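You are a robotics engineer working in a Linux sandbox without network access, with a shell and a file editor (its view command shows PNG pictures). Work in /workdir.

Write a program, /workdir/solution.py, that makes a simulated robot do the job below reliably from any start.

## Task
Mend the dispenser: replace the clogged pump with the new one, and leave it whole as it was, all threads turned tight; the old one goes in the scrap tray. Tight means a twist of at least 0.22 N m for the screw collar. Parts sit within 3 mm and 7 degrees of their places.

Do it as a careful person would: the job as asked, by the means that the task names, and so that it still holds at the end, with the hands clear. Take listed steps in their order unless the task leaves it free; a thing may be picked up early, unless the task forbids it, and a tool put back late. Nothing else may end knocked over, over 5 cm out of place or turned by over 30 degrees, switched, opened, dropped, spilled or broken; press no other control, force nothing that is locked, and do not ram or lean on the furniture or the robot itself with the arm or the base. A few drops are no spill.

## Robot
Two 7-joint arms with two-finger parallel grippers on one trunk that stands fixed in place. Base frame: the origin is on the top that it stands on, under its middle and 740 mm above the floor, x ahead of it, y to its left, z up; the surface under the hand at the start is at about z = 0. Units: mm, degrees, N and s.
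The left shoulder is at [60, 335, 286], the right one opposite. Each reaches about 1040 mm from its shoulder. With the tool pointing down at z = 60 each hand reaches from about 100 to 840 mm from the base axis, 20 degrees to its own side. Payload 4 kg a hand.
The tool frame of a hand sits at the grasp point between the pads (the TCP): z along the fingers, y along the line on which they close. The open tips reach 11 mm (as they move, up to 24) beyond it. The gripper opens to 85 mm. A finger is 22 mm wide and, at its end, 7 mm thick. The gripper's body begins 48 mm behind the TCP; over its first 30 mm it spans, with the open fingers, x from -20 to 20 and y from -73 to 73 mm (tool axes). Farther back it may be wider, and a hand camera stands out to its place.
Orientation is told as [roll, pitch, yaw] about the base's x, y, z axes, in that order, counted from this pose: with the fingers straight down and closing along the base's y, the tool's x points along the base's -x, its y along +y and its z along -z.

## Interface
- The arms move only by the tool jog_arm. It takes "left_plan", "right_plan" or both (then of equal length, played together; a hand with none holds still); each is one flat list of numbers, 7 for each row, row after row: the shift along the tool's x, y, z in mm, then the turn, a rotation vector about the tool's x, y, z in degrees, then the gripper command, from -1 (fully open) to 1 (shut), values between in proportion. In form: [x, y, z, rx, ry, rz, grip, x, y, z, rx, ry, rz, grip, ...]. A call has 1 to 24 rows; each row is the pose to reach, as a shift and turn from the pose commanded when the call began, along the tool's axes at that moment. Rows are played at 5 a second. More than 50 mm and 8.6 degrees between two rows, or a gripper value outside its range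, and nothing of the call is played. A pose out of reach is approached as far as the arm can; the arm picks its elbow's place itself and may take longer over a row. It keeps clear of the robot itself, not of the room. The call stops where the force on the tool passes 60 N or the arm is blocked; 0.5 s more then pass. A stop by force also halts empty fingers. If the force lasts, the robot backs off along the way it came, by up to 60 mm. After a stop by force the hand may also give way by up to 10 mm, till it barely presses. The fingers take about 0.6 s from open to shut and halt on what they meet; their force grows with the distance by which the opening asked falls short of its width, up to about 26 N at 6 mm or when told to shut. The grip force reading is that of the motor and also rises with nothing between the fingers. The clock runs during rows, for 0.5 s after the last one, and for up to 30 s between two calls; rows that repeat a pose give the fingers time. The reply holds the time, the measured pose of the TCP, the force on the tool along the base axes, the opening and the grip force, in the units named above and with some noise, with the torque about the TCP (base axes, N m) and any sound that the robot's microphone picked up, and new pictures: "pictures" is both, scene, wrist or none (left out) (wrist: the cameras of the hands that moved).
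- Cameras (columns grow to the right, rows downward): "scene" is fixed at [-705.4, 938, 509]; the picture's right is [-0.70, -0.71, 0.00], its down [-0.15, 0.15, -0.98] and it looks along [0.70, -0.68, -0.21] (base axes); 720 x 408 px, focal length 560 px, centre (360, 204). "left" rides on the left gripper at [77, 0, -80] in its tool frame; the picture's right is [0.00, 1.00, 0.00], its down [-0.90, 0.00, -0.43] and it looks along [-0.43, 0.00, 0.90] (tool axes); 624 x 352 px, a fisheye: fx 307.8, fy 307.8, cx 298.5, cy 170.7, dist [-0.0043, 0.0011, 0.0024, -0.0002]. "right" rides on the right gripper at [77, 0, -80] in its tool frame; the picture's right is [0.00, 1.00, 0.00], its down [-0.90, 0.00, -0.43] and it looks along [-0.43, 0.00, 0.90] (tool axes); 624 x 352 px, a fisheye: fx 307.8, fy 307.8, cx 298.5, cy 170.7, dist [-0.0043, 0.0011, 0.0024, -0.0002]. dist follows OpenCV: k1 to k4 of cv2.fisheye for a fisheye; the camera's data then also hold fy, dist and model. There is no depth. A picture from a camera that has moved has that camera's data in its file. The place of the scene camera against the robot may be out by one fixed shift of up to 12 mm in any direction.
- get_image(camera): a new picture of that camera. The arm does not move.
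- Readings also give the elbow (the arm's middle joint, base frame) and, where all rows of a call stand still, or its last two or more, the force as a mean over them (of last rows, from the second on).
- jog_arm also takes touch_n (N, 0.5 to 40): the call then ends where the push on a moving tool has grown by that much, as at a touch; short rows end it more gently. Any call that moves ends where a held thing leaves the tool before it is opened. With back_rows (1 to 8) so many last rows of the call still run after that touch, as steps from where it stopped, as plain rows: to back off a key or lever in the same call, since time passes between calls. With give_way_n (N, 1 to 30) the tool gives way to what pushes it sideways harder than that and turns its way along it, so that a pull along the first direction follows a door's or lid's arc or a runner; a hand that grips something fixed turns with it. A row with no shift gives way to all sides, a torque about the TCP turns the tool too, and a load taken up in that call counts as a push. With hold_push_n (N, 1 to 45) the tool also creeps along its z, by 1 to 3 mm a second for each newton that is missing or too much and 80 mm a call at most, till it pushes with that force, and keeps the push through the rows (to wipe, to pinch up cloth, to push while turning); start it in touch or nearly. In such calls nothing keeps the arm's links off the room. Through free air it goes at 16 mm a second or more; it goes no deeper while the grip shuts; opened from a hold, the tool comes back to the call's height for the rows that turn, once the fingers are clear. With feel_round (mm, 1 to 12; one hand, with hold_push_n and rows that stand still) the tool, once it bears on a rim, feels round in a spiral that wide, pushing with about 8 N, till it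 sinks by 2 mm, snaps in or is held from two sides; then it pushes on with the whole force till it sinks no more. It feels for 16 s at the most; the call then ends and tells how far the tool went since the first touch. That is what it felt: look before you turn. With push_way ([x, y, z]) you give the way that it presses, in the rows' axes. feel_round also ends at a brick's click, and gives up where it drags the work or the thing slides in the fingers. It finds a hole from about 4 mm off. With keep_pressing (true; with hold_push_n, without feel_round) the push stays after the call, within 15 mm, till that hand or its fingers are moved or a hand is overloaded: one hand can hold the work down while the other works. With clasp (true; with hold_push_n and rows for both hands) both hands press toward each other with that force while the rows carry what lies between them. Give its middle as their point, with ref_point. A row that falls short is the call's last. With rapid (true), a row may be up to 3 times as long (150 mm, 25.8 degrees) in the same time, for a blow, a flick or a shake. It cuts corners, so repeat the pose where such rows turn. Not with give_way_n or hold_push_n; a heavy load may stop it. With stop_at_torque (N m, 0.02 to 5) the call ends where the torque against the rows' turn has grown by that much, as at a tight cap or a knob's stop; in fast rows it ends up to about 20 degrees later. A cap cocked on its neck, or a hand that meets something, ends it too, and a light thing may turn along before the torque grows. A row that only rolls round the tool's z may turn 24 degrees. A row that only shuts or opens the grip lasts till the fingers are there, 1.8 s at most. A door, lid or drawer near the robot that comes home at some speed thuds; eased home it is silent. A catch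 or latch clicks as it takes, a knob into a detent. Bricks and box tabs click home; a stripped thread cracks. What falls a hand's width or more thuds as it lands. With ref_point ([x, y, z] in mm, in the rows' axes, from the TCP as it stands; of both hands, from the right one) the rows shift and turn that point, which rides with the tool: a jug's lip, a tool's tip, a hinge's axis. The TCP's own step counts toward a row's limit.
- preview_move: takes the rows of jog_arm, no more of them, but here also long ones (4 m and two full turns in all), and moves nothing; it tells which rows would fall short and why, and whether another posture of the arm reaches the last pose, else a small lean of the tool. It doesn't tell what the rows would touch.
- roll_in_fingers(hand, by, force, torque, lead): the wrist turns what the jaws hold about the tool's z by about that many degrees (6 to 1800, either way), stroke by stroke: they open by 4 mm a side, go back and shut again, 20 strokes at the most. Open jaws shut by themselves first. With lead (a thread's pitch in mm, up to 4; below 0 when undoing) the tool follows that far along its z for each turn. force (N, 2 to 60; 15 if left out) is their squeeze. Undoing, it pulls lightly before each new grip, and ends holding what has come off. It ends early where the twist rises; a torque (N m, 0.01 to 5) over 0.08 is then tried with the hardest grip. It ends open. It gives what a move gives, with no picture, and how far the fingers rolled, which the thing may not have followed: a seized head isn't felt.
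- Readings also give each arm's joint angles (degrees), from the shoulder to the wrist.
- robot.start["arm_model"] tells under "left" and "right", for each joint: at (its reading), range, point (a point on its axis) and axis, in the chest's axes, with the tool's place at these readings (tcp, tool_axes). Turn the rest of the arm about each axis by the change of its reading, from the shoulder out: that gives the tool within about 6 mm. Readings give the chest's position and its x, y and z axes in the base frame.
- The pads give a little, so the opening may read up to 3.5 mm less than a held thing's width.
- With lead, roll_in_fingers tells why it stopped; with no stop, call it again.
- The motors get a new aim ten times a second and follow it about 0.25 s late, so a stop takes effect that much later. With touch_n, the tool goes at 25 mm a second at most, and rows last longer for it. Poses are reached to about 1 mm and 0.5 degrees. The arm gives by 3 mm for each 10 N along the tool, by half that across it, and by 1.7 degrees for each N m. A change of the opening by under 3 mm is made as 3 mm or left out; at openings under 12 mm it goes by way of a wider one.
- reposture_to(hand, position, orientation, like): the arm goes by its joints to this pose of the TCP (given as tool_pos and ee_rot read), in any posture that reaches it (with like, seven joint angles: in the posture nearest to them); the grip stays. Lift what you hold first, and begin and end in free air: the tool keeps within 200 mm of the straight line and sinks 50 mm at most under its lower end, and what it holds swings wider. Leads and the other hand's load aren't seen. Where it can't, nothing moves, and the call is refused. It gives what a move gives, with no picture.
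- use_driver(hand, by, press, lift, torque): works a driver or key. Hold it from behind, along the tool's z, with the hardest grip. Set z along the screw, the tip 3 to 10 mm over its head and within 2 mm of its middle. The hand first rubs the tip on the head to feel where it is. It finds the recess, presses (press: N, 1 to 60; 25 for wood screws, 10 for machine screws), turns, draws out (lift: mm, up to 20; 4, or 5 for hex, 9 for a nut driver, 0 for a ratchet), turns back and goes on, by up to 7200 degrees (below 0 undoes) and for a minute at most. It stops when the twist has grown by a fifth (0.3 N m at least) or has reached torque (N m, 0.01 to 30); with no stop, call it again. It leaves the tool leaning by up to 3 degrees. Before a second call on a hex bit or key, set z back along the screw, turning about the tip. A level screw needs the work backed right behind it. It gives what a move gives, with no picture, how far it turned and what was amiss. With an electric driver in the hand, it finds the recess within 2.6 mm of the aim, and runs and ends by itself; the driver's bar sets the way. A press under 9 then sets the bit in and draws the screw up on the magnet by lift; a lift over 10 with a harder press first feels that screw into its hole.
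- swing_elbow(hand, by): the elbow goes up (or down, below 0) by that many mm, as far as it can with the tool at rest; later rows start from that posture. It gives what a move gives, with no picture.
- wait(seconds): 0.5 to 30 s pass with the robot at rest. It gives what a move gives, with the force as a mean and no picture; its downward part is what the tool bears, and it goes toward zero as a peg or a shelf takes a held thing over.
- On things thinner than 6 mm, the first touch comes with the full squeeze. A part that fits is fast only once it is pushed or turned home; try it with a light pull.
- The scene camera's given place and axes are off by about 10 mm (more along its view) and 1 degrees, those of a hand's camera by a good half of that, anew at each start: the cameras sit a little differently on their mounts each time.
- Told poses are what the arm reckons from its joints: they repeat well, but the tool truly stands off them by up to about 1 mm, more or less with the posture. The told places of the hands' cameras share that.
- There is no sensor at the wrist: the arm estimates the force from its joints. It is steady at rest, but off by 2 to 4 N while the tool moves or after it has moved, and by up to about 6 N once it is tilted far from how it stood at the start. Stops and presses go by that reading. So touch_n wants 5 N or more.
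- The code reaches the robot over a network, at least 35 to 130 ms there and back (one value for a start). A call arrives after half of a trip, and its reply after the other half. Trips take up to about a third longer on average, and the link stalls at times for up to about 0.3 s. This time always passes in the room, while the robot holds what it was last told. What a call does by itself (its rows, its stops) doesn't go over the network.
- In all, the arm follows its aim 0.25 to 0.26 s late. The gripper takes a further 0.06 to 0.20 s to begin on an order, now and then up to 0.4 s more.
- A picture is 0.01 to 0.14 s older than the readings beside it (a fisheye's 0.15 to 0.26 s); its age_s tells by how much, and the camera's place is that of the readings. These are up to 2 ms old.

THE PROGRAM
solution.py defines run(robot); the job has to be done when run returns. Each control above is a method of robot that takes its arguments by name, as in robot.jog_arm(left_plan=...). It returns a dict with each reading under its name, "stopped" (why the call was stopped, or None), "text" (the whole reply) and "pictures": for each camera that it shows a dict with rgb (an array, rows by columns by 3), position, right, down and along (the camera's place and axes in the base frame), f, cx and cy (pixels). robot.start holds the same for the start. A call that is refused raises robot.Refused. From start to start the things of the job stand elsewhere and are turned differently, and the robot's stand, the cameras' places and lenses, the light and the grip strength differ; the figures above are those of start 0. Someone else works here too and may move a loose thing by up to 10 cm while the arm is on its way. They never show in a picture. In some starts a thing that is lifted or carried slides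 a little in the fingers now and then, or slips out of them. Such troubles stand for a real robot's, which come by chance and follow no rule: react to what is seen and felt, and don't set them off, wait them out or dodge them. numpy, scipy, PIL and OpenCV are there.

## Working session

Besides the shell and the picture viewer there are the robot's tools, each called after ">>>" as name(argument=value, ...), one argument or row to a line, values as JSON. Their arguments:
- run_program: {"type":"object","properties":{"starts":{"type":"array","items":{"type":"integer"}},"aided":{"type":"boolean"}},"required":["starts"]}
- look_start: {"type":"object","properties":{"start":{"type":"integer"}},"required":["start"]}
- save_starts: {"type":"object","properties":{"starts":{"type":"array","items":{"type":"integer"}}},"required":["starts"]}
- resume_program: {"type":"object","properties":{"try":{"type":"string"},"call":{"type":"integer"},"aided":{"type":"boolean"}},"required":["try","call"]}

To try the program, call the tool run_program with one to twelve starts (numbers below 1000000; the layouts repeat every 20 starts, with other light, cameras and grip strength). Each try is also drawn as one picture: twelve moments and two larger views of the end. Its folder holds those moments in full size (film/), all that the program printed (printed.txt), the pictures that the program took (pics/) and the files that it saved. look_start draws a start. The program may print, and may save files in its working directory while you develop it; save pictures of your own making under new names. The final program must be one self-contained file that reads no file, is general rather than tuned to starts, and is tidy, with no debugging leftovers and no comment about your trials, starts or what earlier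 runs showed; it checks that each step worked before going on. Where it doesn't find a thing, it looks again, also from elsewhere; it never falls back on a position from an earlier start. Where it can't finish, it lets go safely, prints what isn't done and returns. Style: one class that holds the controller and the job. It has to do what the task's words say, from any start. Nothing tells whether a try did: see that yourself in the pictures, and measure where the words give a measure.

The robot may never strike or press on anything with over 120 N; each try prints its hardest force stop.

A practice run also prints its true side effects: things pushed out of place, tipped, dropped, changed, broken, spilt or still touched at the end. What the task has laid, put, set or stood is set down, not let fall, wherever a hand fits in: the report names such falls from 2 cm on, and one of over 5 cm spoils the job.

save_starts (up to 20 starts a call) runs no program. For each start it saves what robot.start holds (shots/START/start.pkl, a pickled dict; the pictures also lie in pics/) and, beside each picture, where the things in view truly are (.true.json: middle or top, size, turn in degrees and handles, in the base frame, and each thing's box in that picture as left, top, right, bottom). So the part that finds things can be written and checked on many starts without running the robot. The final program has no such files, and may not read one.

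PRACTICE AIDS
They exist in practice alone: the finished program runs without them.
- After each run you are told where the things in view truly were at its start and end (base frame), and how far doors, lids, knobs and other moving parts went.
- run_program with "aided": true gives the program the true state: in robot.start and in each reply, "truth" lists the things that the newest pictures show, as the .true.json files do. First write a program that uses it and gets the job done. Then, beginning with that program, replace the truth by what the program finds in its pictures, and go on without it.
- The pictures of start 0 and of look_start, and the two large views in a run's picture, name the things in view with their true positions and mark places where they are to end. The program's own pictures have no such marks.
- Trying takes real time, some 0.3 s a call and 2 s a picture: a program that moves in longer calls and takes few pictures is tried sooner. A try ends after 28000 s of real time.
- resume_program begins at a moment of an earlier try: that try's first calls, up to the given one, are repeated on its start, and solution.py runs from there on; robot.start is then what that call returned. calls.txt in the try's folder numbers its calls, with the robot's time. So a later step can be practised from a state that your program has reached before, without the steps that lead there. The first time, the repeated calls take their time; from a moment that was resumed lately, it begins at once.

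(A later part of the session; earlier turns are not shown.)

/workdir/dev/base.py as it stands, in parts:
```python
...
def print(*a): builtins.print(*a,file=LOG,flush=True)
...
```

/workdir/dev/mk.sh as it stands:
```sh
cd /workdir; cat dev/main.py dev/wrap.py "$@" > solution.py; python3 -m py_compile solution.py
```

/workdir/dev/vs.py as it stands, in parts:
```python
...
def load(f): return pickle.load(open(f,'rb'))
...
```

>>> run_program(
  starts=[82,83,84,85,86,87,88,89,90,91,92,93],
)

```text
start 82: the program ran to its end; ended at 607 s after 378 calls; force stops 0; side effects: none; picture: runs/028_start82/film.png
truly, at the start (base frame, mm): new pump middle [194.0, 305.0, 116.0], turned -90.0 degrees; stroke sleeve middle [154.0, 105.0, 173.0], turned -90.0 degrees; pump head middle [127.0, 105.0, 218.0], turned -90.0 degrees; screw collar middle [154.0, 105.0, 146.0], turned -90.0 degrees; clogged pump middle [154.0, 105.0, 123.0], turned -90.0 degrees; scrap tray top [134.0, -195.0, 4.0], turned -90.0 degrees; leaflet middle [388.0, -188.0, 133.0], turned -89.0 degrees
truly, at the end (base frame, mm): new pump middle [154.0, 105.0, 122.0], turned -153.0 degrees; stroke sleeve middle [154.0, 106.0, 173.0], turned -101.0 degrees; pump head middle [127.0, 105.0, 218.0], turned -90.0 degrees; screw collar middle [154.0, 105.0, 146.0], turned -31.0 degrees; clogged pump middle [136.0, -201.0, 18.0], turned 86.0 degrees; scrap tray top [134.0, -195.0, 4.0], turned -90.0 degrees; leaflet middle [388.0, -188.0, 133.0], turned -89.0 degrees; slow hardener can middle [154.0, 105.0, 79.0], turned -91.0 degrees
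The collar is tightened to 0.55 N m.
The dispenser is mended.

start 83: the program ran to its end; ended at 632 s after 388 calls; force stops 0; side effects: none; picture: runs/028_start83/film.png
truly, at the start (base frame, mm): new pump middle [194.0, 305.0, 116.0], turned -90.0 degrees; stroke sleeve middle [154.0, 105.0, 173.0], turned -90.0 degrees; pump head middle [127.0, 105.0, 218.0], turned -90.0 degrees; screw collar middle [154.0, 105.0, 146.0], turned -90.0 degrees; clogged pump middle [154.0, 105.0, 123.0], turned -90.0 degrees; scrap tray top [134.0, -195.0, 4.0], turned -90.0 degrees; leaflet middle [385.0, -182.0, 133.0], turned -89.0 degrees
truly, at the end (base frame, mm): new pump middle [154.0, 104.0, 122.0], turned 162.0 degrees; stroke sleeve middle [153.0, 104.0, 173.0], turned -79.0 degrees; pump head middle [127.0, 105.0, 218.0], turned -91.0 degrees; screw collar middle [154.0, 105.0, 146.0], turned -116.0 degrees; clogged pump middle [139.0, -194.0, 18.0], turned 83.0 degrees; scrap tray top [134.0, -195.0, 4.0], turned -90.0 degrees; leaflet middle [385.0, -182.0, 133.0], turned -89.0 degrees; slow hardener can middle [154.0, 105.0, 79.0], turned -91.0 degrees
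The collar is tightened to 0.61 N m.
The dispenser is mended.

start 84: the program ran to its end; ended at 660 s after 397 calls; force stops 0; side effects: none; picture: runs/028_start84/film.png
truly, at the start (base frame, mm): new pump middle [194.0, 305.0, 116.0], turned -90.0 degrees; stroke sleeve middle [154.0, 105.0, 173.0], turned -90.0 degrees; pump head middle [127.0, 105.0, 218.0], turned -90.0 degrees; screw collar middle [154.0, 105.0, 146.0], turned -90.0 degrees; clogged pump middle [154.0, 105.0, 123.0], turned -90.0 degrees; scrap tray top [134.0, -195.0, 4.0], turned -90.0 degrees; leaflet middle [393.0, -165.0, 133.0], turned -90.0 degrees
truly, at the end (base frame, mm): new pump middle [154.0, 104.0, 122.0], turned -177.0 degrees; stroke sleeve middle [155.0, 105.0, 173.0], turned 169.0 degrees; pump head middle [128.0, 105.0, 218.0], turned -90.0 degrees; screw collar middle [154.0, 105.0, 146.0], turned -15.0 degrees; clogged pump middle [141.0, -192.0, 18.0], turned 85.0 degrees; scrap tray top [134.0, -195.0, 4.0], turned -90.0 degrees; leaflet middle [393.0, -165.0, 133.0], turned -90.0 degrees; slow hardener can middle [154.0, 105.0, 79.0], turned -91.0 degrees
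The collar is tightened to 0.55 N m.
The dispenser is mended.

start 85: the program ran to its end; ended at 633 s after 419 calls; force stops 0; side effects: none; picture: runs/028_start85/film.png
truly, at the start (base frame, mm): new pump middle [194.0, 305.0, 116.0], turned -90.0 degrees; stroke sleeve middle [154.0, 105.0, 173.0], turned -90.0 degrees; pump head middle [127.0, 105.0, 218.0], turned -90.0 degrees; screw collar middle [154.0, 105.0, 146.0], turned -90.0 degrees; clogged pump middle [154.0, 105.0, 123.0], turned -90.0 degrees; scrap tray top [134.0, -195.0, 4.0], turned -90.0 degrees; leaflet middle [393.0, -165.0, 133.0], turned -90.0 degrees; slow hardener can middle [154.0, 105.0, 79.0], turned -90.0 degrees
truly, at the end (base frame, mm): new pump middle [153.0, 104.0, 123.0], turned -92.0 degrees; stroke sleeve middle [346.0, 241.0, 10.0], turned 0.0 degrees; pump head middle [305.0, 165.0, 16.0], turned -88.0 degrees; screw collar middle [153.0, 104.0, 155.0], turned 166.0 degrees; clogged pump middle [139.0, -190.0, 18.0], turned 83.0 degrees; scrap tray top [134.0, -195.0, 4.0], turned -90.0 degrees; slow hardener can middle [153.0, 104.0, 79.0], turned -90.0 degrees; leaflet middle [393.0, -165.0, 133.0], turned -90.0 degrees
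Trying again: the hand has no way to get there.
Trying again: the hand did not reach [154. 104. 440.]: out of reach.
Trying again: the hand did not reach [154. 104. 440.]: out of reach.
Trying again: the hand did not reach [154. 104. 440.]: out of reach.
Trying again: the hand did not reach [154. 104. 440.]: out of reach.
Trying again: the hand did not reach [154. 104. 440.]: out of reach.
Trying again: the hand did not reach [154. 104. 440.]: out of reach.
Stopped: the hand did not reach [154. 104. 440.]: out of reach. Not done: screw the collar tight; put the stroke sleeve back; put the pump head back.
While clearing the hand: the hand has no way to get there.
While clearing the hand: the hand did not reach [154. 105. 440.]: out of reach.

start 86: the program ran to its end; ended at 637 s after 395 calls; force stops 0; side effects: none; picture: runs/028_start86/film.png
truly, at the start (base frame, mm): new pump middle [194.0, 305.0, 116.0], turned -90.0 degrees; stroke sleeve middle [154.0, 105.0, 173.0], turned -90.0 degrees; pump head middle [127.0, 105.0, 218.0], turned -90.0 degrees; screw collar middle [154.0, 105.0, 146.0], turned -90.0 degrees; clogged pump middle [154.0, 105.0, 123.0], turned -90.0 degrees; scrap tray top [134.0, -195.0, 4.0], turned -90.0 degrees; leaflet middle [393.0, -165.0, 133.0], turned -90.0 degrees
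truly, at the end (base frame, mm): new pump middle [154.0, 105.0, 122.0], turned -168.0 degrees; stroke sleeve middle [154.0, 105.0, 173.0], turned -59.0 degrees; pump head middle [128.0, 105.0, 218.0], turned -89.0 degrees; screw collar middle [154.0, 105.0, 146.0], turned -34.0 degrees; clogged pump middle [139.0, -197.0, 18.0], turned 86.0 degrees; scrap tray top [134.0, -195.0, 4.0], turned -90.0 degrees; leaflet middle [393.0, -165.0, 133.0], turned -90.0 degrees; slow hardener can middle [154.0, 105.0, 79.0], turned -90.0 degrees
The collar is tightened to 0.81 N m.
The dispenser is mended.

start 87: the program ran to its end; ended at 799 s after 508 calls; force stops 0; side effects: none; picture: runs/028_start87/film.png
truly, at the start (base frame, mm): new pump middle [194.0, 305.0, 116.0], turned -90.0 degrees; stroke sleeve middle [154.0, 105.0, 173.0], turned -90.0 degrees; pump head middle [127.0, 105.0, 218.0], turned -90.0 degrees; screw collar middle [154.0, 105.0, 146.0], turned -90.0 degrees; clogged pump middle [154.0, 105.0, 123.0], turned -90.0 degrees; scrap tray top [134.0, -195.0, 4.0], turned -90.0 degrees; leaflet middle [393.0, -165.0, 133.0], turned -90.0 degrees
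truly, at the end (base frame, mm): new pump middle [155.0, 104.0, 122.0], turned -161.0 degrees; stroke sleeve middle [155.0, 104.0, 173.0], turned 106.0 degrees; pump head middle [128.0, 104.0, 218.0], turned -91.0 degrees; screw collar middle [154.0, 105.0, 146.0], turned -54.0 degrees; clogged pump middle [139.0, -197.0, 18.0], turned 86.0 degrees; scrap tray top [134.0, -195.0, 4.0], turned -90.0 degrees; leaflet middle [393.0, -165.0, 133.0], turned -90.0 degrees; slow hardener can middle [154.0, 105.0, 79.0], turned -90.0 degrees
Trying again: the pump head slipped out of the fingers.
Trying again: the stroke sleeve slipped out of the fingers.
The collar is tightened to 0.52 N m.
The dispenser is mended.

start 88: the program ran to its end; ended at 635 s after 393 calls; force stops 0; side effects: none; picture: runs/028_start88/film.png
truly, at the start (base frame, mm): new pump middle [194.0, 305.0, 116.0], turned -90.0 degrees; stroke sleeve middle [154.0, 105.0, 173.0], turned -90.0 degrees; pump head middle [127.0, 105.0, 218.0], turned -90.0 degrees; screw collar middle [154.0, 105.0, 146.0], turned -90.0 degrees; clogged pump middle [154.0, 105.0, 123.0], turned -90.0 degrees; scrap tray top [134.0, -195.0, 4.0], turned -90.0 degrees; leaflet middle [393.0, -165.0, 133.0], turned -90.0 degrees
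truly, at the end (base frame, mm): new pump middle [154.0, 105.0, 122.0], turned -127.0 degrees; stroke sleeve middle [154.0, 105.0, 173.0], turned -49.0 degrees; pump head middle [127.0, 105.0, 218.0], turned -90.0 degrees; screw collar middle [154.0, 105.0, 146.0], turned -76.0 degrees; clogged pump middle [138.0, -201.0, 18.0], turned 87.0 degrees; scrap tray top [134.0, -195.0, 4.0], turned -90.0 degrees; leaflet middle [393.0, -165.0, 133.0], turned -90.0 degrees; slow hardener can middle [154.0, 105.0, 79.0], turned -91.0 degrees
The collar is tightened to 0.87 N m.
The dispenser is mended.

start 89: the program ran to its end; ended at 661 s after 400 calls; force stops 0; side effects: none; picture: runs/028_start89/film.png
truly, at the start (base frame, mm): new pump middle [194.0, 305.0, 116.0], turned -90.0 degrees; stroke sleeve middle [154.0, 105.0, 173.0], turned -90.0 degrees; pump head middle [127.0, 105.0, 218.0], turned -90.0 degrees; screw collar middle [154.0, 105.0, 146.0], turned -90.0 degrees; clogged pump middle [154.0, 105.0, 123.0], turned -90.0 degrees; scrap tray top [134.0, -195.0, 4.0], turned -90.0 degrees; leaflet middle [393.0, -165.0, 133.0], turned -90.0 degrees
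truly, at the end (base frame, mm): new pump middle [154.0, 104.0, 122.0], turned 98.0 degrees; stroke sleeve middle [155.0, 104.0, 173.0], turned -60.0 degrees; pump head middle [127.0, 104.0, 218.0], turned -90.0 degrees; screw collar middle [155.0, 104.0, 146.0], turned -26.0 degrees; clogged pump middle [137.0, -191.0, 18.0], turned 83.0 degrees; scrap tray top [134.0, -195.0, 4.0], turned -90.0 degrees; leaflet middle [393.0, -165.0, 133.0], turned -90.0 degrees; slow hardener can middle [155.0, 104.0, 79.0], turned -90.0 degrees
The collar is tightened to 0.65 N m.
The dispenser is mended.

start 90: the program ran to its end; ended at 683 s after 414 calls; force stops 0; side effects: none; picture: runs/028_start90/film.png
truly, at the start (base frame, mm): new pump middle [194.0, 305.0, 116.0], turned -90.0 degrees; stroke sleeve middle [154.0, 105.0, 173.0], turned -90.0 degrees; pump head middle [127.0, 105.0, 218.0], turned -90.0 degrees; screw collar middle [154.0, 105.0, 146.0], turned -90.0 degrees; clogged pump middle [154.0, 105.0, 123.0], turned -90.0 degrees; scrap tray top [134.0, -195.0, 4.0], turned -90.0 degrees; leaflet middle [393.0, -165.0, 133.0], turned -90.0 degrees
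truly, at the end (base frame, mm): new pump middle [155.0, 106.0, 122.0], turned -125.0 degrees; stroke sleeve middle [155.0, 106.0, 173.0], turned -60.0 degrees; pump head middle [128.0, 107.0, 218.0], turned -91.0 degrees; screw collar middle [155.0, 106.0, 146.0], turned -82.0 degrees; clogged pump middle [135.0, -200.0, 18.0], turned 86.0 degrees; scrap tray top [134.0, -195.0, 4.0], turned -90.0 degrees; leaflet middle [393.0, -165.0, 133.0], turned -90.0 degrees; slow hardener can middle [155.0, 106.0, 79.0], turned -90.0 degrees
The collar is tightened to 0.60 N m.
Trying again: the pump head doesn't sit as it did.
The dispenser is mended.

start 91: the program ran to its end; ended at 637 s after 399 calls; force stops 0; side effects: none; picture: runs/028_start91/film.png
truly, at the start (base frame, mm): new pump middle [194.0, 305.0, 116.0], turned -90.0 degrees; stroke sleeve middle [154.0, 105.0, 173.0], turned -90.0 degrees; pump head middle [127.0, 105.0, 218.0], turned -90.0 degrees; screw collar middle [154.0, 105.0, 146.0], turned -90.0 degrees; clogged pump middle [154.0, 105.0, 123.0], turned -90.0 degrees; scrap tray top [134.0, -195.0, 4.0], turned -90.0 degrees; leaflet middle [393.0, -165.0, 133.0], turned -90.0 degrees
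truly, at the end (base frame, mm): new pump middle [155.0, 105.0, 122.0], turned -164.0 degrees; stroke sleeve middle [156.0, 105.0, 173.0], turned -89.0 degrees; pump head middle [129.0, 105.0, 218.0], turned -90.0 degrees; screw collar middle [155.0, 105.0, 146.0], turned -78.0 degrees; clogged pump middle [138.0, -197.0, 18.0], turned 86.0 degrees; scrap tray top [134.0, -195.0, 4.0], turned -90.0 degrees; leaflet middle [393.0, -165.0, 133.0], turned -90.0 degrees; slow hardener can middle [155.0, 105.0, 79.0], turned -90.0 degrees
The collar is tightened to 0.68 N m.
The dispenser is mended.

start 92: the program ran to its end; ended at 665 s after 419 calls; force stops 0; side effects: none; picture: runs/028_start92/film.png
truly, at the start (base frame, mm): new pump middle [194.0, 305.0, 116.0], turned -90.0 degrees; stroke sleeve middle [154.0, 105.0, 173.0], turned -90.0 degrees; pump head middle [127.0, 105.0, 218.0], turned -90.0 degrees; screw collar middle [154.0, 105.0, 146.0], turned -90.0 degrees; clogged pump middle [154.0, 105.0, 123.0], turned -90.0 degrees; scrap tray top [134.0, -195.0, 4.0], turned -90.0 degrees; leaflet middle [393.0, -165.0, 133.0], turned -90.0 degrees
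truly, at the end (base frame, mm): new pump middle [155.0, 104.0, 122.0], turned -148.0 degrees; stroke sleeve middle [155.0, 104.0, 173.0], turned -60.0 degrees; pump head middle [128.0, 104.0, 218.0], turned -90.0 degrees; screw collar middle [154.0, 105.0, 146.0], turned -75.0 degrees; clogged pump middle [137.0, -187.0, 18.0], turned 83.0 degrees; scrap tray top [134.0, -195.0, 4.0], turned -90.0 degrees; leaflet middle [393.0, -165.0, 133.0], turned -90.0 degrees; slow hardener can middle [154.0, 105.0, 79.0], turned -91.0 degrees
The collar is tightened to 0.64 N m.
The dispenser is mended.

start 93: the program ran to its end; ended at 643 s after 381 calls; force stops 0; side effects: none; picture: runs/028_start93/film.png
truly, at the start (base frame, mm): new pump middle [194.0, 305.0, 116.0], turned -90.0 degrees; stroke sleeve middle [154.0, 105.0, 173.0], turned -90.0 degrees; pump head middle [127.0, 105.0, 218.0], turned -90.0 degrees; screw collar middle [154.0, 105.0, 146.0], turned -90.0 degrees; clogged pump middle [154.0, 105.0, 123.0], turned -90.0 degrees; scrap tray top [134.0, -195.0, 4.0], turned -90.0 degrees; leaflet middle [393.0, -165.0, 133.0], turned -90.0 degrees
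truly, at the end (base frame, mm): new pump middle [154.0, 105.0, 122.0], turned -177.0 degrees; stroke sleeve middle [154.0, 104.0, 173.0], turned -61.0 degrees; pump head middle [127.0, 105.0, 218.0], turned -91.0 degrees; screw collar middle [154.0, 105.0, 146.0], turned -73.0 degrees; clogged pump middle [137.0, -201.0, 18.0], turned 86.0 degrees; scrap tray top [134.0, -195.0, 4.0], turned -90.0 degrees; leaflet middle [393.0, -165.0, 133.0], turned -90.0 degrees; slow hardener can middle [154.0, 105.0, 79.0], turned -91.0 degrees
The collar is tightened to 0.54 N m.
The dispenser is mended.
```

View /workdir/runs/028_start85/film.png

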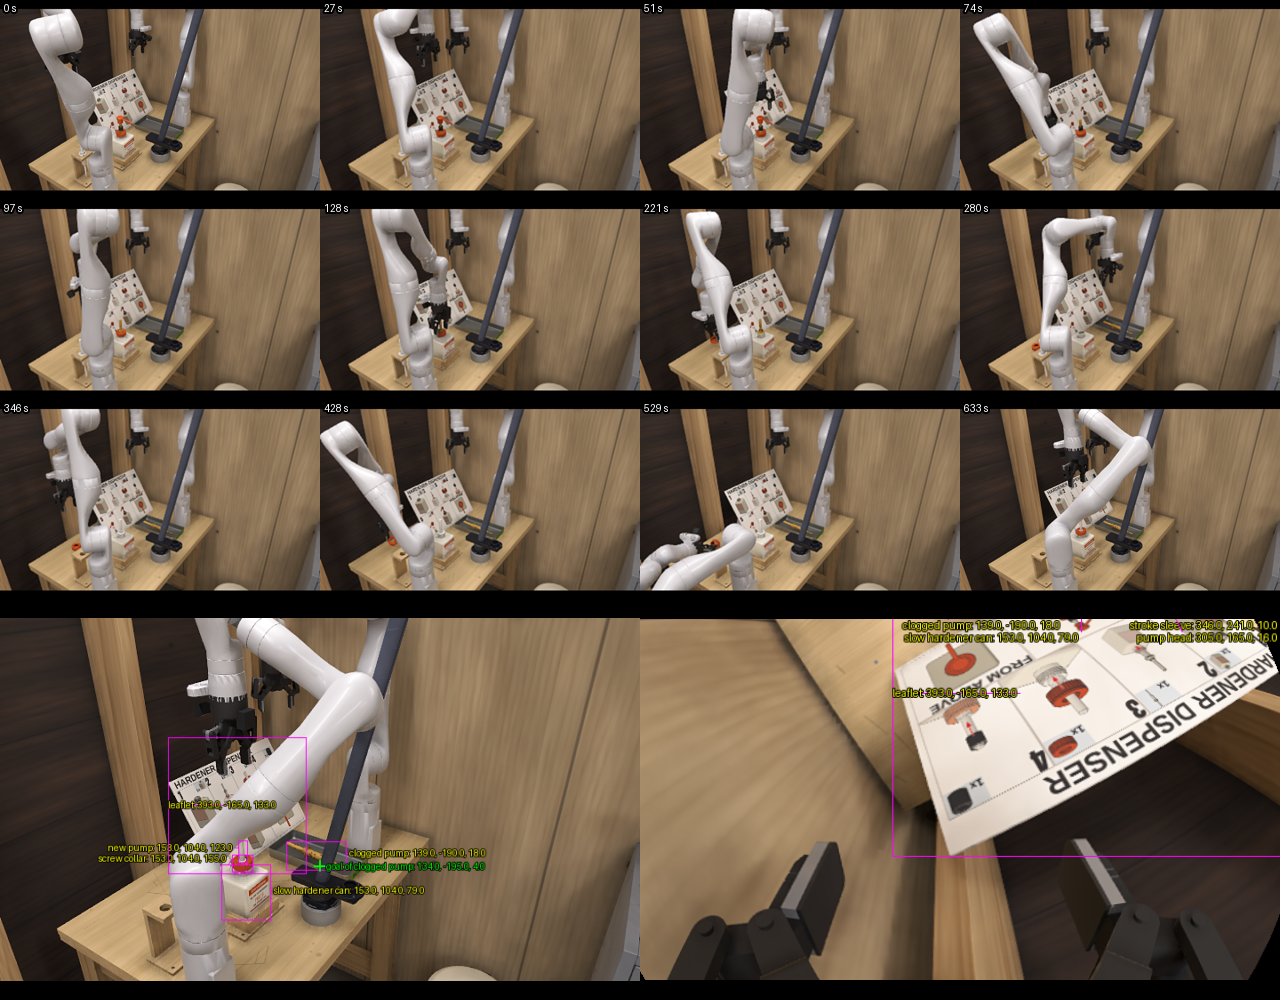

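```bash
cd /workdir && ls runs/028_start85 && awk 'NR>=170 && NR<=260' runs/028_start85/calls.txt | cut -c1-170 | grep -v preview | head -90; cat dev/wrap.py
```

```text
calls.txt
film
film.png
pics
printed.txt
solution.py
170 320.8 s jog_arm
171 324.2 s jog_arm
172 328.6 s jog_arm
173 331.2 s jog_arm
174 332.4 s jog_arm
175 333.8 s jog_arm
176 335.1 s jog_arm
178 337.5 s jog_arm
179 338.6 s wait
180 338.7 s get_image
182 341.9 s jog_arm
183 343.1 s wait
184 343.2 s get_image
186 346.5 s jog_arm
187 347.8 s jog_arm
188 349.0 s wait
189 349.1 s get_image
191 351.5 s jog_arm
192 352.6 s wait
193 352.7 s get_image
195 355.8 s jog_arm
196 356.9 s wait
197 357.0 s get_image
199 360.4 s jog_arm
200 361.5 s wait
201 361.6 s get_image
203 365.0 s jog_arm
204 366.1 s wait
205 366.2 s get_image
207 368.4 s jog_arm
208 369.5 s wait
209 369.7 s get_image
211 371.6 s wait
212 371.7 s get_image
214 374.9 s jog_arm
215 377.1 s jog_arm
216 378.2 s wait
217 378.4 s get_image
219 381.4 s jog_arm
220 384.3 s jog_arm
221 385.4 s wait
222 385.5 s get_image
224 388.4 s jog_arm
225 389.5 s wait
226 389.6 s get_image
228 393.1 s jog_arm
229 394.2 s wait
230 394.3 s get_image
232 396.3 s jog_arm
233 401.6 s jog_arm
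234 402.4 s jog_arm
235 404.9 s jog_arm
236 405.7 s jog_arm
237 408.1 s jog_arm
238 409.2 s wait
239 409.3 s get_image
240 410.1 s jog_arm
241 412.1 s jog_arm
243 415.2 s jog_arm
244 416.1 s jog_arm
245 419.1 s jog_arm
246 420.1 s jog_arm
247 425.5 s jog_arm
248 427.9 s jog_arm
249 428.9 s jog_arm
250 431.3 s jog_arm
251 433.8 s jog_arm
252 436.0 s jog_arm
253 437.2 s jog_arm
254 438.8 s jog_arm
256 439.9 s jog_arm
257 442.3 s jog_arm
258 443.7 s jog_arm
259 445.3 s jog_arm
260 446.4 s wait


# ======================= dev wrapper
import pickle, time, traceback
np.set_printoptions(precision=1,suppress=True,linewidth=200)
LOG=open('log.txt','w')
def log(*a): print(*a,file=LOG,flush=True)
class Spy:
    def __init__(s,r): s.r=r; s.start=r.start; s.Refused=r.Refused; s.n=0; s.k=0; s.last={k:v for k,v in r.start.items() if k!='pictures'}
    def __getattr__(s,name):
        def f(**kw):
            s.n+=1
            if s.n>BUDGET: raise SystemExit('call budget')
            try: r=getattr(s.r,name)(**kw)
            except s.Refused as e: log('   REFUSED',name,e); raise
            if name=='get_image':
                s.k+=1; pickle.dump((r['pictures'][kw['camera']],s.last,r.get('truth')),open(f'v{s.k:03d}.pkl','wb')); log(f'   #{s.n} pic v{s.k:03d}',[(t['name'],t['centre'],t['yaw'],t['tilt']) for t in r.get('truth',[]) if t['name'] in PARTS] or ''); return r
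            if name=='preview_move': log(f'   #{s.n} preview',r['text'][:400].replace('\n',' / ')); return r
            s.last={**s.last,**{k:v for k,v in r.items() if k!='pictures'}}
            if name=='wait': return r
            if 'right_plan' in kw or kw.get('hand')=='right': log(f'   #{s.n} right',r['right_ee_rot'],r['right_joint angles'],r['right_elbow']); return r
            ex=[l for l in r['text'].split('\n') if not l.startswith(('time_s','left_','right_','chest','head pan','left joints allow','right joints allow','pictures','stopped in'))]
            log(f'   #{s.n}',r['time_s'],name[:5],{k:v for k,v in kw.items() if k not in('left_plan','hand')} or '',r['left_tool_pos'],r['left_ee_rot'],'F',r['left_wrist_force'],'Tz',r['left_ft_torque'][2],'gap',r['left_finger_gap'],r['left_grip_force'],'q',[int(q) for q in r['left_joint angles']],(r['stopped'] or '')[11:90],ex or '')
            return r
        return f
def traced(name):
    f=getattr(DispenserRepair,name)
    def g(self,*a,**k):
        show=[x for x in a if isinstance(x,(str,np.ndarray,float,int))]
        if name in STEP:
            log('==',name,show,'call',self.robot.n,'t',self.reading['time_s'])
            pickle.dump({k:v for k,v in vars(self).items() if k not in('robot','reading','last_view')},open(f'state{self.robot.n}.pkl','wb'))
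        t=time.process_time()
        try: r=f(self,*a,**k)
        except RuntimeError as e:
            if name in STEP: log('!!',name,e)
            raise
        if name not in STEP: log(' -',name,show,'->',r,*(['hold',self.hold] if name=='close_on' else ['mount',self.mount] if name=='measure_dispenser' else []),'cpu %.1f'%(time.process_time()-t))
        return r
    setattr(DispenserRepair,name,g)
STEP=['survey','take_off','scrap_old_pump','insert_new_pump','screw_on_collar','refit','let_go']
for n in STEP+['fit_part','recognise','find','choose','close_on','nip_up','measure_dispenser','spot_dispenser','spot_stand','spot_tray','lay_down','seated','reach_round']: traced(n)
BUDGET=1000
def run(robot):
    try: main(Spy(robot))
    except SystemExit as e: print(e)
    except Exception: print(traceback.format_exc()[-900:])
def main(robot): DispenserRepair(robot).run()
```

```bash
cd /workdir && ls runs/028_start85/pics | grep png | tr '\n' ' '; echo; grep -n "get_image\|reposture" runs/028_start85/calls.txt | awk '{print $1,$2,substr($4,1,3)}' | sed 's/^[0-9]*://' | tr '\n' ';'; cat dev/off.py; cat runs/028_start85/pics/$(ls runs/028_start85/pics | grep json | tail -1)
```

```text
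000_left.png 000_right.png 000_scene.png 008_left.png 012_left.png 015_left.png 019_left.png 023_left.png 027_left.png 030_left.png 035_left.png 040_left.png 066_left.png 071_left.png 097_left.png 102_left.png 136_left.png 140_left.png 168_left.png 172_left.png 178_left.png 182_left.png 186_left.png 210_left.png 214_left.png 220_left.png 224_left.png 228_left.png 232_left.png 237_left.png 241_left.png 244_left.png 249_left.png 255_left.png 259_left.png 263_left.png 273_left.png 296_left.png 300_left.png 310_left.png 330_left.png 334_left.png 344_left.png 367_left.png 371_left.png 380_left.png 400_left.png 404_left.png 413_left.png 
1 4.3 rep;3 14.3 rep;6 16.9 get;9 20.2 get;12 24.6 get;15 28.3 get;18 33.5 get;21 37.8 get;24 42.1 get;28 47.3 get;32 51.8 get;53 80.2 get;57 84.8 get;79 116.2 get;83 120.6 get;112 235.6 get;116 240.1 get;141 287.2 get;145 291.1 get;150 296.1 get;154 301.1 get;158 305.6 get;180 338.7 get;184 343.2 get;189 349.1 get;193 352.7 get;197 357.0 get;201 361.6 get;205 366.2 get;209 369.7 get;212 371.7 get;217 378.4 get;222 385.5 get;226 389.6 get;230 394.3 get;239 409.3 get;261 446.6 get;265 450.0 get;274 459.6 get;293 485.6 get;297 488.6 get;306 503.1 get;328 536.3 get;332 539.9 get;341 549.7 get;360 576.4 get;364 579.3 get;372 590.9 get;import sys;sys.path.insert(0,'dev')
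from vs import *
import glob,time,types
exec(open('dev/main.py').read())
np.set_printoptions(precision=1,suppress=True,linewidth=220)
def raws(d): return [r for r in (load(f) for f in sorted(glob.glob(d+'/v*.pkl'))) if 'dist' in r[0]]
def mk(raw): return DispenserRepair(types.SimpleNamespace(start=raw[0][1]))
def vw(s,r):
    s.reading.update(r[1]);s.hand=np.r_[r[1]['left_tool_pos'],r[1]['left_ee_rot']];return s.prepare(r[0])
def draw(s,v,name,pose,col=(0,255,0),im=None):
    im=v['rgb'].copy() if im is None else im
    for u in s.outline(v,PARTS[name]['shape'],pose,[])[1]: cv2.circle(im,(int(u[0]+.5),int(u[1]+.5)),0,col,-1)
    return im
{"position": [347.5, 150.1, 109.3], "right": [-0.3401, 0.9404, -0.0038], "down": [0.849, 0.3088, 0.4287], "along": [0.4043, 0.1425, -0.9035], "f": 307.8, "cx": 298.5, "cy": 170.7, "fy": 307.8, "dist": [-0.0043, 0.0011, 0.0024, -0.0002], "model": "fisheye", "age_s": 0.2}
```

```bash
cd /workdir && python3 - <<'E'
import cv2,numpy as np
N=[210,214,220,224,228,232,237,241,244,249,255,259,263,273,296,300,310,330,334,344,367,371,380,400,404,413]
T=[]
for n in N:
    im=cv2.resize(cv2.imread(f'runs/028_start85/pics/{n}_left.png'),(374,211),interpolation=cv2.INTER_AREA);cv2.putText(im,str(n),(4,18),0,.6,(255,0,0),2);T.append(im)
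while len(T)%4:T.append(0*T[0])
cv2.imwrite('/tmp/m85.png',np.vstack([np.hstack(T[i:i+4]) for i in range(0,len(T),4)]))
E
```

```text
(no output)
```

View /tmp/m85.png

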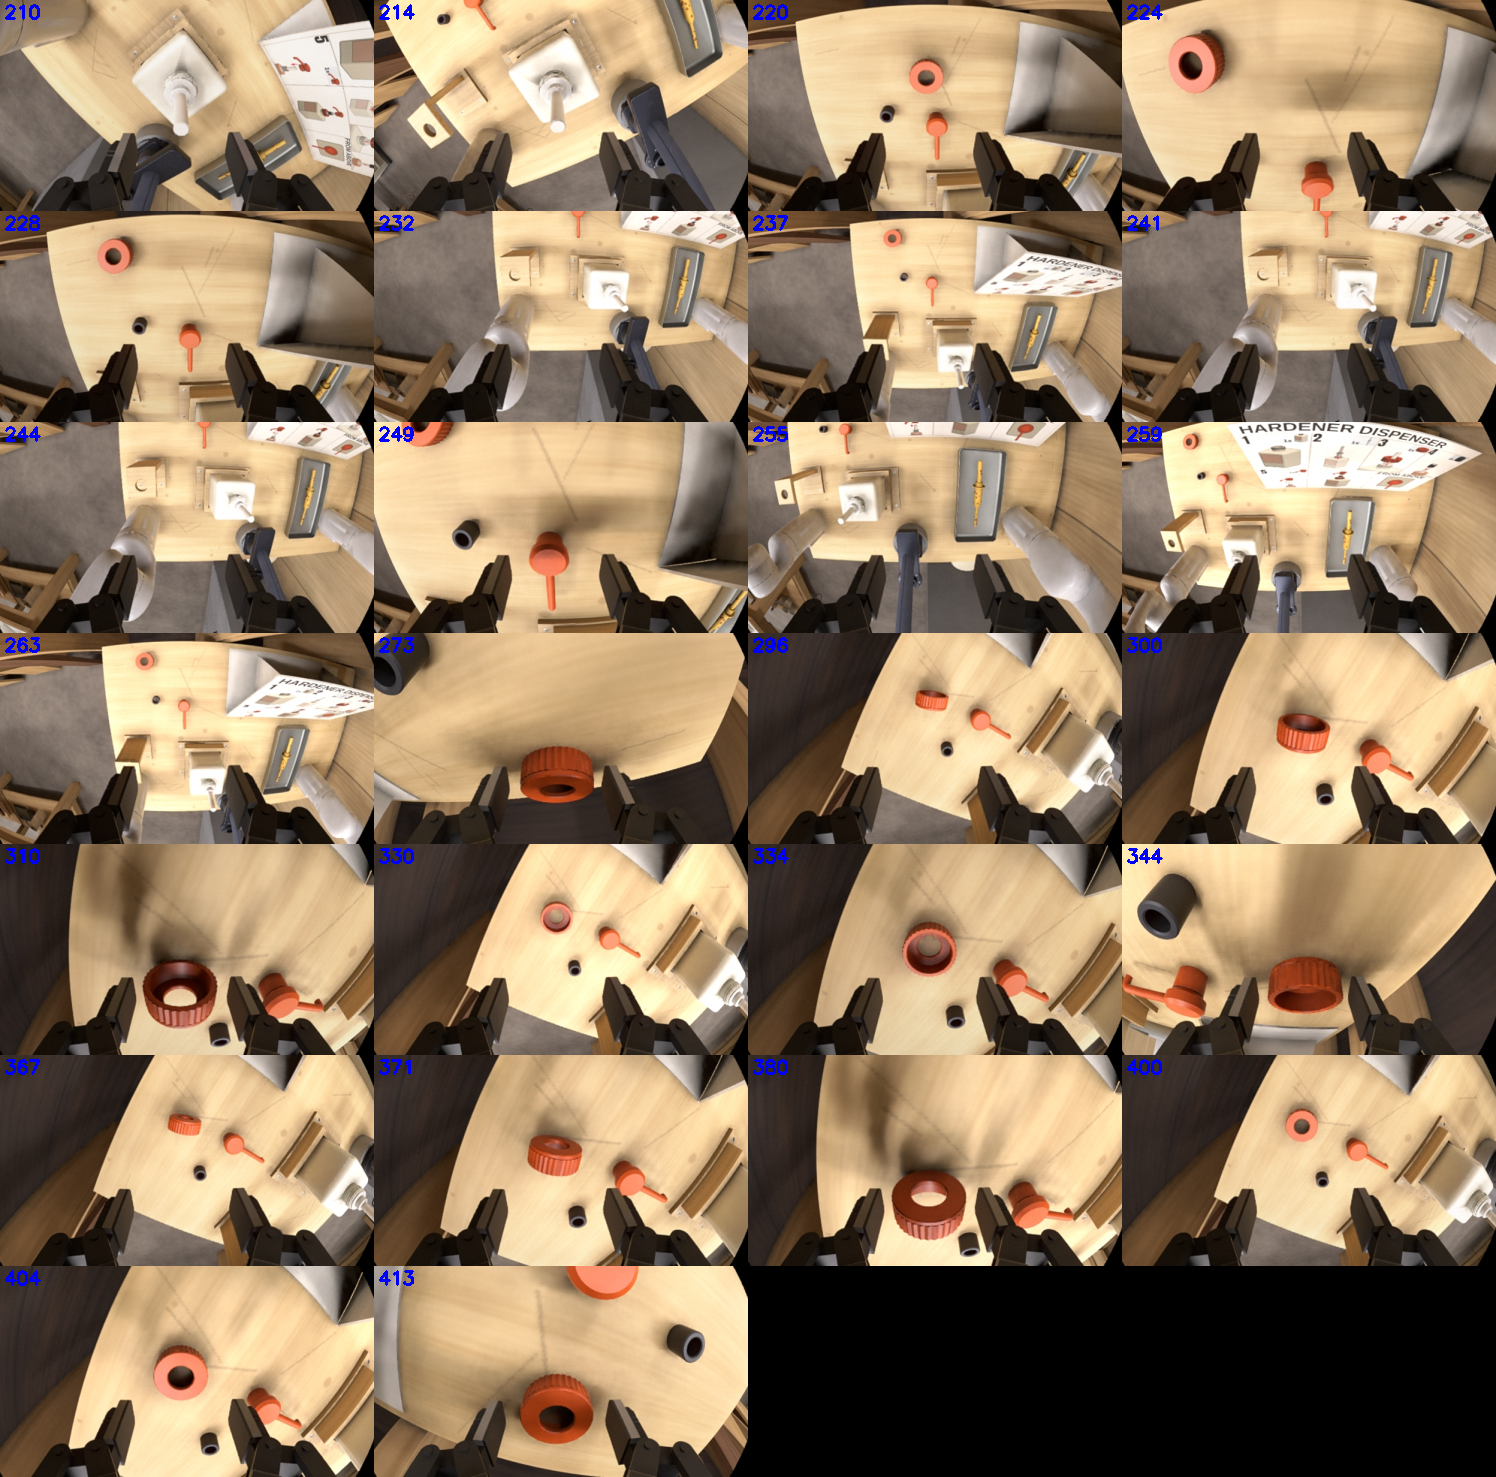

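```bash
cd /workdir && sh dev/mk.sh && cat dev/lg.sh
```

```text
# usage: lg.sh dir from to
awk -v a=$2 -v b=$3 '{ if (match($0,/^   #[0-9]+/)) n=substr($0,5,RLENGTH-4)+0; if (n>=a && n<=b) print }' $1/log.txt | grep -v -e 'every row is in reach' -e '- choose' -e '- recognise' | sed -e 's/np.float64//; s/array//g; s/ cpu 0\.[0-4]//; s/(left hand): the force on the tool changed.*/TOUCH/; s/\(pic v[0-9]*\).*/\1/; s/  */ /g; s/, /,/g; s/jog_a //' | cut -c1-${4:-200}
```

>>> run_program(
  starts=[85],
  aided=true,
)

```text
start 85: the program ran to its end; ended at 681 s after 418 calls; force stops 0; side effects: none; picture: runs/029_start85/film.png
truly, at the start (base frame, mm): new pump middle [194.0, 305.0, 116.0], turned -90.0 degrees; stroke sleeve middle [154.0, 105.0, 173.0], turned -90.0 degrees; pump head middle [127.0, 105.0, 218.0], turned -90.0 degrees; screw collar middle [154.0, 105.0, 146.0], turned -90.0 degrees; clogged pump middle [154.0, 105.0, 123.0], turned -90.0 degrees; scrap tray top [134.0, -195.0, 4.0], turned -90.0 degrees; leaflet middle [393.0, -165.0, 133.0], turned -90.0 degrees; slow hardener can middle [154.0, 105.0, 79.0], turned -90.0 degrees
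truly, at the end (base frame, mm): new pump middle [155.0, 104.0, 122.0], turned 162.0 degrees; stroke sleeve middle [155.0, 103.0, 173.0], turned -79.0 degrees; pump head middle [128.0, 104.0, 218.0], turned -90.0 degrees; screw collar middle [155.0, 104.0, 146.0], turned -112.0 degrees; clogged pump middle [135.0, -205.0, 18.0], turned 87.0 degrees; scrap tray top [134.0, -195.0, 4.0], turned -90.0 degrees; leaflet middle [393.0, -165.0, 133.0], turned -90.0 degrees; slow hardener can middle [155.0, 104.0, 79.0], turned -90.0 degrees
The collar is tightened to 0.51 N m.
The dispenser is mended.
```

```bash
cd /workdir && grep "^==" runs/029_start85/log.txt; n=$(grep "^== screw_on" runs/029_start85/log.txt | head -1 | awk '{print $5}'); sh dev/lg.sh runs/029_start85 $n $((n+75)) 210 | grep -v fit_part | head -70; python3 -c "
import pickle,glob
s=pickle.load(open(sorted(glob.glob('runs/029_start85/state???.pkl'))[1],'rb'));print(s['far_edge'],s['clearing'],s['where'],s['mount'])"
```

```text
== survey [] call 0 t 0.0
== take_off ['pump head'] call 24 t 41.3
== take_off ['stroke sleeve'] call 47 t 72.8
== take_off ['screw collar'] call 73 t 109.6
== scrap_old_pump [] call 110 t 231.9
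== insert_new_pump [] call 154 t 300.2
== screw_on_collar [] call 186 t 346.2
== refit ['stroke sleeve'] call 329 t 566.4
== refit ['pump head'] call 374 t 625.4
== let_go [] call 416 t 675.8
 #186 pic v022
 - find ['new pump'] -> [153.1 103.9 148.5 -0. -0. -11. ]
 - seated ['new pump'] -> True
== screw_on_collar [] call 186 t 346.2
 #188 348.9 [405.5,195.4,253.9] [0.0,-0.3,149.9] F [1.2,1.1,0.2] Tz 0.0 gap 60.5 0.1 q [36,12,18,103,-4,65,13] 
 #189 350.1 [404.9,194.3,176.7] [-0.1,-0.3,149.9] F [0.4,-1.6,1.3] Tz 0.18 gap 60.5 0.1 q [35,18,17,112,-6,51,15] 
 #191 pic v023
 #193 352.4 [401.8,194.4,178.5] [-0.1,-0.1,149.9] F [0.5,0.5,1.5] Tz 0.06 gap 60.5 0.0 q [35,17,17,112,-6,51,15] 
 #194 354.0 [401.9,196.3,65.8] [0.2,0.2,-179.9] F [-0.4,0.2,0.9] Tz -0.04 gap 60.5 0.1 q [35,31,20,121,-20,30,-1] 
 #196 pic v024
 - find ['screw collar'] -> [404. 195.6 -0.2 -0. 0. 92.5]
 #198 356.9 [402.0,196.3,65.7] [0.1,0.2,-179.9] F [-0.2,-0.1,1.4] Tz -0.02 gap 68.4 0.1 q [35,31,20,121,-20,31,-1] 
 #199 362.3 [401.8,195.3,68.9] [-0.1,-0.3,14.0] F [0.6,0.5,1.2] Tz 0.01 gap 68.4 0.1 q [1,33,-26,119,27,32,118] 
 #200 363.3 [402.5,194.9,69.0] [0.1,-0.3,-0.2] F [0.4,1.9,-0.5] Tz -0.27 gap 68.4 0.0 q [0,34,-30,119,31,34,128] 
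 #201 365.6 {'touch_n': 7} [404.0,195.2,29.4] [0.1,-0.2,-0.1] F [-0.8,2.1,1.1] Tz -0.1 gap 68.4 0.1 q [3,38,-24,120,34,27,125] 
 #203 pic v025
 - reach_round ['screw collar',([404. ,195.6,29.3,0. ,0. ,0. ])] -> True
 #204 368.7 [404.0,195.0,29.5] [-0.1,0.1,0.1] F [-0.8,0.7,1.1] Tz -0.07 gap 46.0 39.4 q [3,38,-25,120,34,27,125] 
 - close_on ['screw collar',46.5,4.5] -> True hold [ 0.4 0.6 -29. -0.1 -0.1 92.2]
 #205 370.1 [403.7,194.6,89.2] [-0.1,0.1,0.0] F [1.7,0.3,0.3] Tz -0.01 gap 46.0 39.2 q [-2,32,-33,117,28,38,131] 
 #206 373.3 [282.7,150.9,88.5] [-0.2,0.0,86.3] F [-0.2,0.2,1.0] Tz -0.06 gap 46.0 39.6 q [32,20,-8,133,6,26,47] 
 #207 375.3 [282.5,151.2,264.0] [-0.1,0.0,86.6] F [0.7,1.5,2.0] Tz -0.01 gap 46.0 39.6 q [27,0,-11,114,0,64,54] 
 #208 378.8 [154.2,102.7,264.6] [-0.1,-0.3,-179.9] F [1.4,0.7,1.3] Tz -0.11 gap 46.0 38.9 q [33,-5,-30,119,-3,65,-62] 
 #209 379.8 [154.0,103.6,256.9] [0.3,-0.1,-180.0] F [0.3,1.1,0.9] Tz 0.0 gap 46.0 39.7 q [33,-5,-30,120,-3,63,-62] 
 #210 380.6 [154.1,103.6,257.0] [0.3,-0.1,-180.0] F [0.3,1.1,0.9] Tz 0.01 gap 46.0 39.4 q [33,-5,-30,120,-3,63,-62] 
 #211 381.4 [154.2,103.4,257.0] [-0.4,0.1,-180.0] F [-0.5,0.9,0.9] Tz 0.02 gap 46.0 39.4 q [33,-4,-30,120,-2,64,-63] 
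 #212 384.4 {'touch_n': 5} [153.5,103.8,241.9] [0.0,0.3,180.0] F [1.2,0.1,1.0] Tz -0.17 gap 46.0 40.1 q [33,-3,-31,122,-2,60,-64] 
 #213 389.0 {'touch_n': 6} [153.6,104.0,183.5] [0.0,0.3,180.0] F [-0.7,0.9,1.5] Tz -0.27 gap 46.0 39.7 q [35,3,-33,130,2,47,-70] 
 #214 391.8 {'touch_n': 5} [153.9,104.5,174.7] [-0.1,0.3,-180.0] F [-0.1,-0.3,1.0] Tz -0.17 gap 46.0 39.3 q [35,4,-33,131,4,45,-71] row 11 TOUCH
 #215 393.0 [153.9,104.6,174.7] [-0.1,0.3,-180.0] F [-0.4,0.0,0.7] Tz -0.19 gap 64.0 0.1 q [35,4,-33,131,4,45,-71] 
 #216 394.4 [153.3,104.6,224.8] [0.0,0.4,-179.9] F [0.7,-0.3,0.5] Tz -0.18 gap 64.0 0.1 q [33,-2,-32,125,-1,56,-65] 
 #218 396.8 [153.2,104.0,256.7] [0.0,-0.2,-130.0] F [0.8,0.2,0.4] Tz -0.01 gap 64.0 0.1 q [29,-5,-33,120,-3,63,-111] 
 #220 pic v026
 #222 401.2 [152.7,103.5,256.7] [0.3,-0.3,149.9] F [0.4,-1.1,0.8] Tz 0.02 gap 64.0 0.1 q [35,-5,-28,120,-3,64,-32] 
 #224 pic v027
 - find ['screw collar'] -> [152.4 103.7 144.9 -0. -0. -89.3]
 #225 403.7 [152.9,103.5,256.8] [0.3,-0.3,150.1] F [0.4,-1.1,0.7] Tz 0.02 gap 58.0 0.1 q [35,-5,-28,120,-3,64,-32] 
 #226 405.4 [151.9,103.6,197.9] [-0.3,-0.2,-179.7] F [0.7,0.7,1.2] Tz -0.06 gap 58.0 0.3 q [36,1,-31,128,0,51,-68] 
 #227 406.2 [152.8,103.9,198.1] [0.3,0.1,-179.7] F [0.3,-0.4,1.2] Tz -0.06 gap 58.0 0.0 q [35,0,-31,128,0,50,-68] 
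 #228 411.4 {'touch_n': 5} [152.8,103.1,172.7] [0.3,0.1,-179.7] F [0.6,0.6,0.6] Tz -0.12 gap 58.0 0.0 q [37,4,-32,131,3,44,-71] row 23 TOUCH
 #229 412.2 [152.3,104.0,173.9] [-0.1,-0.2,179.8] F [0.1,0.2,-0.3] Tz -0.1 gap 58.0 0.1 q [37,4,-32,131,3,45,-71] 
 #230 413.9 [152.3,104.2,174.1] [-0.4,-0.2,179.8] F [0.6,-0.3,0.0] Tz -0.02 gap 46.0 39.3 q [37,4,-32,130,3,45,-71] 
 #231 417.4 {'stop_at_torque': 0.3} [152.5,104.9,173.4] [-0.7,-0.3,124.9] F [0.9,0.1,1.0] Tz 0.11 gap 46.0 39.4 q [32,5,-37,130,5,45,-18] row 12 (left hand): the torque grew by the amount asked; the commanded p
 #232 418.8 [152.5,104.9,173.4] [-0.7,-0.3,125.4] F [0.6,0.2,0.8] Tz 0.08 gap 58.0 0.1 q [33,5,-37,130,5,45,-19] 
 #233 421.0 [152.0,103.8,173.2] [-0.1,-0.4,-179.7] F [0.9,0.9,0.7] Tz -0.12 gap 58.0 0.1 q [37,4,-31,131,3,45,-71] 
 #234 422.8 [152.0,104.0,173.3] [0.0,-0.4,-179.7] F [0.8,2.0,1.3] Tz -0.12 gap 46.4 39.7 q [37,4,-31,131,3,45,-71] 
 #235 423.6 [152.0,103.8,173.3] [-0.1,-0.2,178.8] F [-0.3,2.7,2.7] Tz -0.13 gap 46.4 39.1 q [37,4,-31,131,3,45,-70] 
 #236 424.4 [152.0,103.7,173.4] [0.0,-0.3,177.3] F [0.4,2.6,0.8] Tz -0.16 gap 46.4 38.8 q [37,4,-31,131,3,44,-68] 
 #237 425.3 [152.1,103.6,173.4] [0.1,-0.2,175.7] F [-0.5,2.2,0.7] Tz -0.1 gap 46.4 39.8 q [37,4,-31,131,3,44,-66] 
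 #238 426.1 [152.1,104.0,173.3] [0.3,-0.2,174.4] F [0.6,1.3,0.3] Tz -0.07 gap 46.4 40.1 q [36,4,-32,131,3,44,-65] 
 #239 426.9 [152.1,103.7,173.4] [0.2,-0.2,172.6] F [0.2,2.9,2.3] Tz -0.14 gap 46.4 39.2 q [36,4,-32,131,3,44,-63] 
 #240 427.7 [152.0,103.7,173.4] [0.2,0.0,171.1] F [0.5,0.2,2.0] Tz -0.29 gap 46.4 39.7 q [36,4,-32,131,3,44,-62] 
 #241 428.5 [152.1,104.0,173.3] [0.3,0.0,169.6] F [-1.0,1.2,1.0] Tz -0.17 gap 46.4 39.4 q [36,4,-32,131,3,44,-60] 
 #242 429.3 [152.2,103.9,173.4] [0.4,-0.1,168.2] F [-0.8,3.0,1.0] Tz -0.1 gap 46.4 39.9 q [36,4,-32,131,3,44,-59] 
 #243 430.1 [152.2,104.2,173.3] [0.5,0.0,166.5] F [0.8,2.6,0.4] Tz -0.13 gap 46.4 39.1 q [36,4,-32,131,3,44,-57] 
 #244 431.0 [152.2,104.0,173.4] [0.3,0.0,165.3] F [0.2,2.6,0.5] Tz -0.1 gap 46.4 40.2 q [35,4,-32,131,3,44,-56] 
 #245 431.8 [152.3,104.2,173.4] [0.4,0.0,163.8] F [1.3,3.8,0.1] Tz -0.08 gap 46.4 39.7 q [35,4,-32,131,3,44,-54] 
 #246 432.6 [152.2,103.9,173.5] [0.3,0.0,162.2] F [0.0,3.4,0.5] Tz -0.07 gap 46.4 39.8 q [35,4,-33,131,3,44,-53] 
 #247 433.4 [152.3,103.9,173.5] [0.4,0.0,160.9] F [-0.5,3.7,1.1] Tz -0.11 gap 46.4 39.7 q [35,4,-33,131,3,44,-51] 
 #248 434.2 [152.2,103.8,173.5] [0.3,0.1,159.4] F [1.2,2.2,1.7] Tz -0.2 gap 46.4 39.4 q [35,4,-33,131,3,44,-50] 
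 #249 435.4 [152.2,103.6,173.5] [0.0,-0.3,159.4] F [1.1,0.2,1.2] Tz -0.16 gap 58.4 0.0 q [35,4,-33,131,3,45,-50] 
 - nip_up [([152.4,103.7,173.1,0. ,0. ,180. ])] -> -0.04000000000000001
 #250 436.6 [152.4,103.7,173.3] [0.1,-0.3,-179.9] F [0.6,-0.1,0.3] Tz 0.0 gap 58.4 0.1 q [37,4,-31,131,3,44,-70] 
 #251 438.5 [151.9,103.9,173.4] [-0.4,0.1,180.0] F [-1.4,2.6,1.2] Tz -0.01 gap 46.8 39.4 q [38,4,-31,131,3,45,-72] 
 #252 445.1 {'stop_at_torque': 0.3} [153.4,104.3,172.5] [-0.2,-0.1,64.5] F [-0.1,2.6,0.3] Tz -0.18 gap 46.8 39.3 q [26,5,-43,131,5,44,41] row 24 (left hand): the torque grew by the amount asked; the commanded p
 #253 446.3 [153.5,104.2,172.8] [-0.2,-0.1,65.1] F [-0.1,0.1,0.9] Tz -0.02 gap 57.6 0.0 q [26,5,-43,131,5,44,41] 
 #254 450.4 [152.6,103.7,172.8] [-0.1,-0.1,-179.3] F [1.8,-1.6,0.0] Tz -0.1 gap 57.6 0.0 q [38,4,-30,131,3,44,-71] 
 #255 452.3 [152.6,103.8,173.0] [-0.1,-0.1,-179.4] F [1.7,-1.5,-0.3] Tz -0.08 gap 46.8 39.5 q [38,4,-30,131,3,44,-71] 
 #256 453.1 [152.5,103.9,173.0] [-0.1,0.0,178.8] F [0.7,-2.1,1.2] Tz -0.11 gap 46.8 39.9 q [38,4,-30,131,3,44,-70] 
 #257 453.9 [152.5,103.9,173.0] [-0.2,0.0,177.3] F [0.0,-1.9,2.1] Tz -0.09 gap 46.8 39.7 q [38,4,-30,131,3,45,-68] 
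505.0 [362.5 197.5] {'pump head': array([ 3.30093337e+02,  1.65220611e+02,  6.39831115e-01, -1.90381150e-01,
        1.78474975e+00, -1.79541315e+02]), 'stroke sleeve': array([ 3.44446896e+02,  2.40723617e+02, -6.68690541e-01, -2.99469351e-01,
        1.84566556e-02,  9.35294759e+01]), 'screw collar': array([ 4.05151117e+02,  1.94787733e+02, -9.99955526e-01, -9.99993908e-02,
        3.49064964e-04,  9.00999997e+01]), 'clogged pump': array([ 160.58890742, -206.9273022 ,   19.12343081,  -80.83300393,
         49.9127007 ,  -85.00417893]), 'new pump': array([195. , 302.5, 142. ,   0. ,   0. ,   0. ])} [-1.97315725  0.60832635  1.61339818  0.58026514  0.23781732  0.41039674]
```

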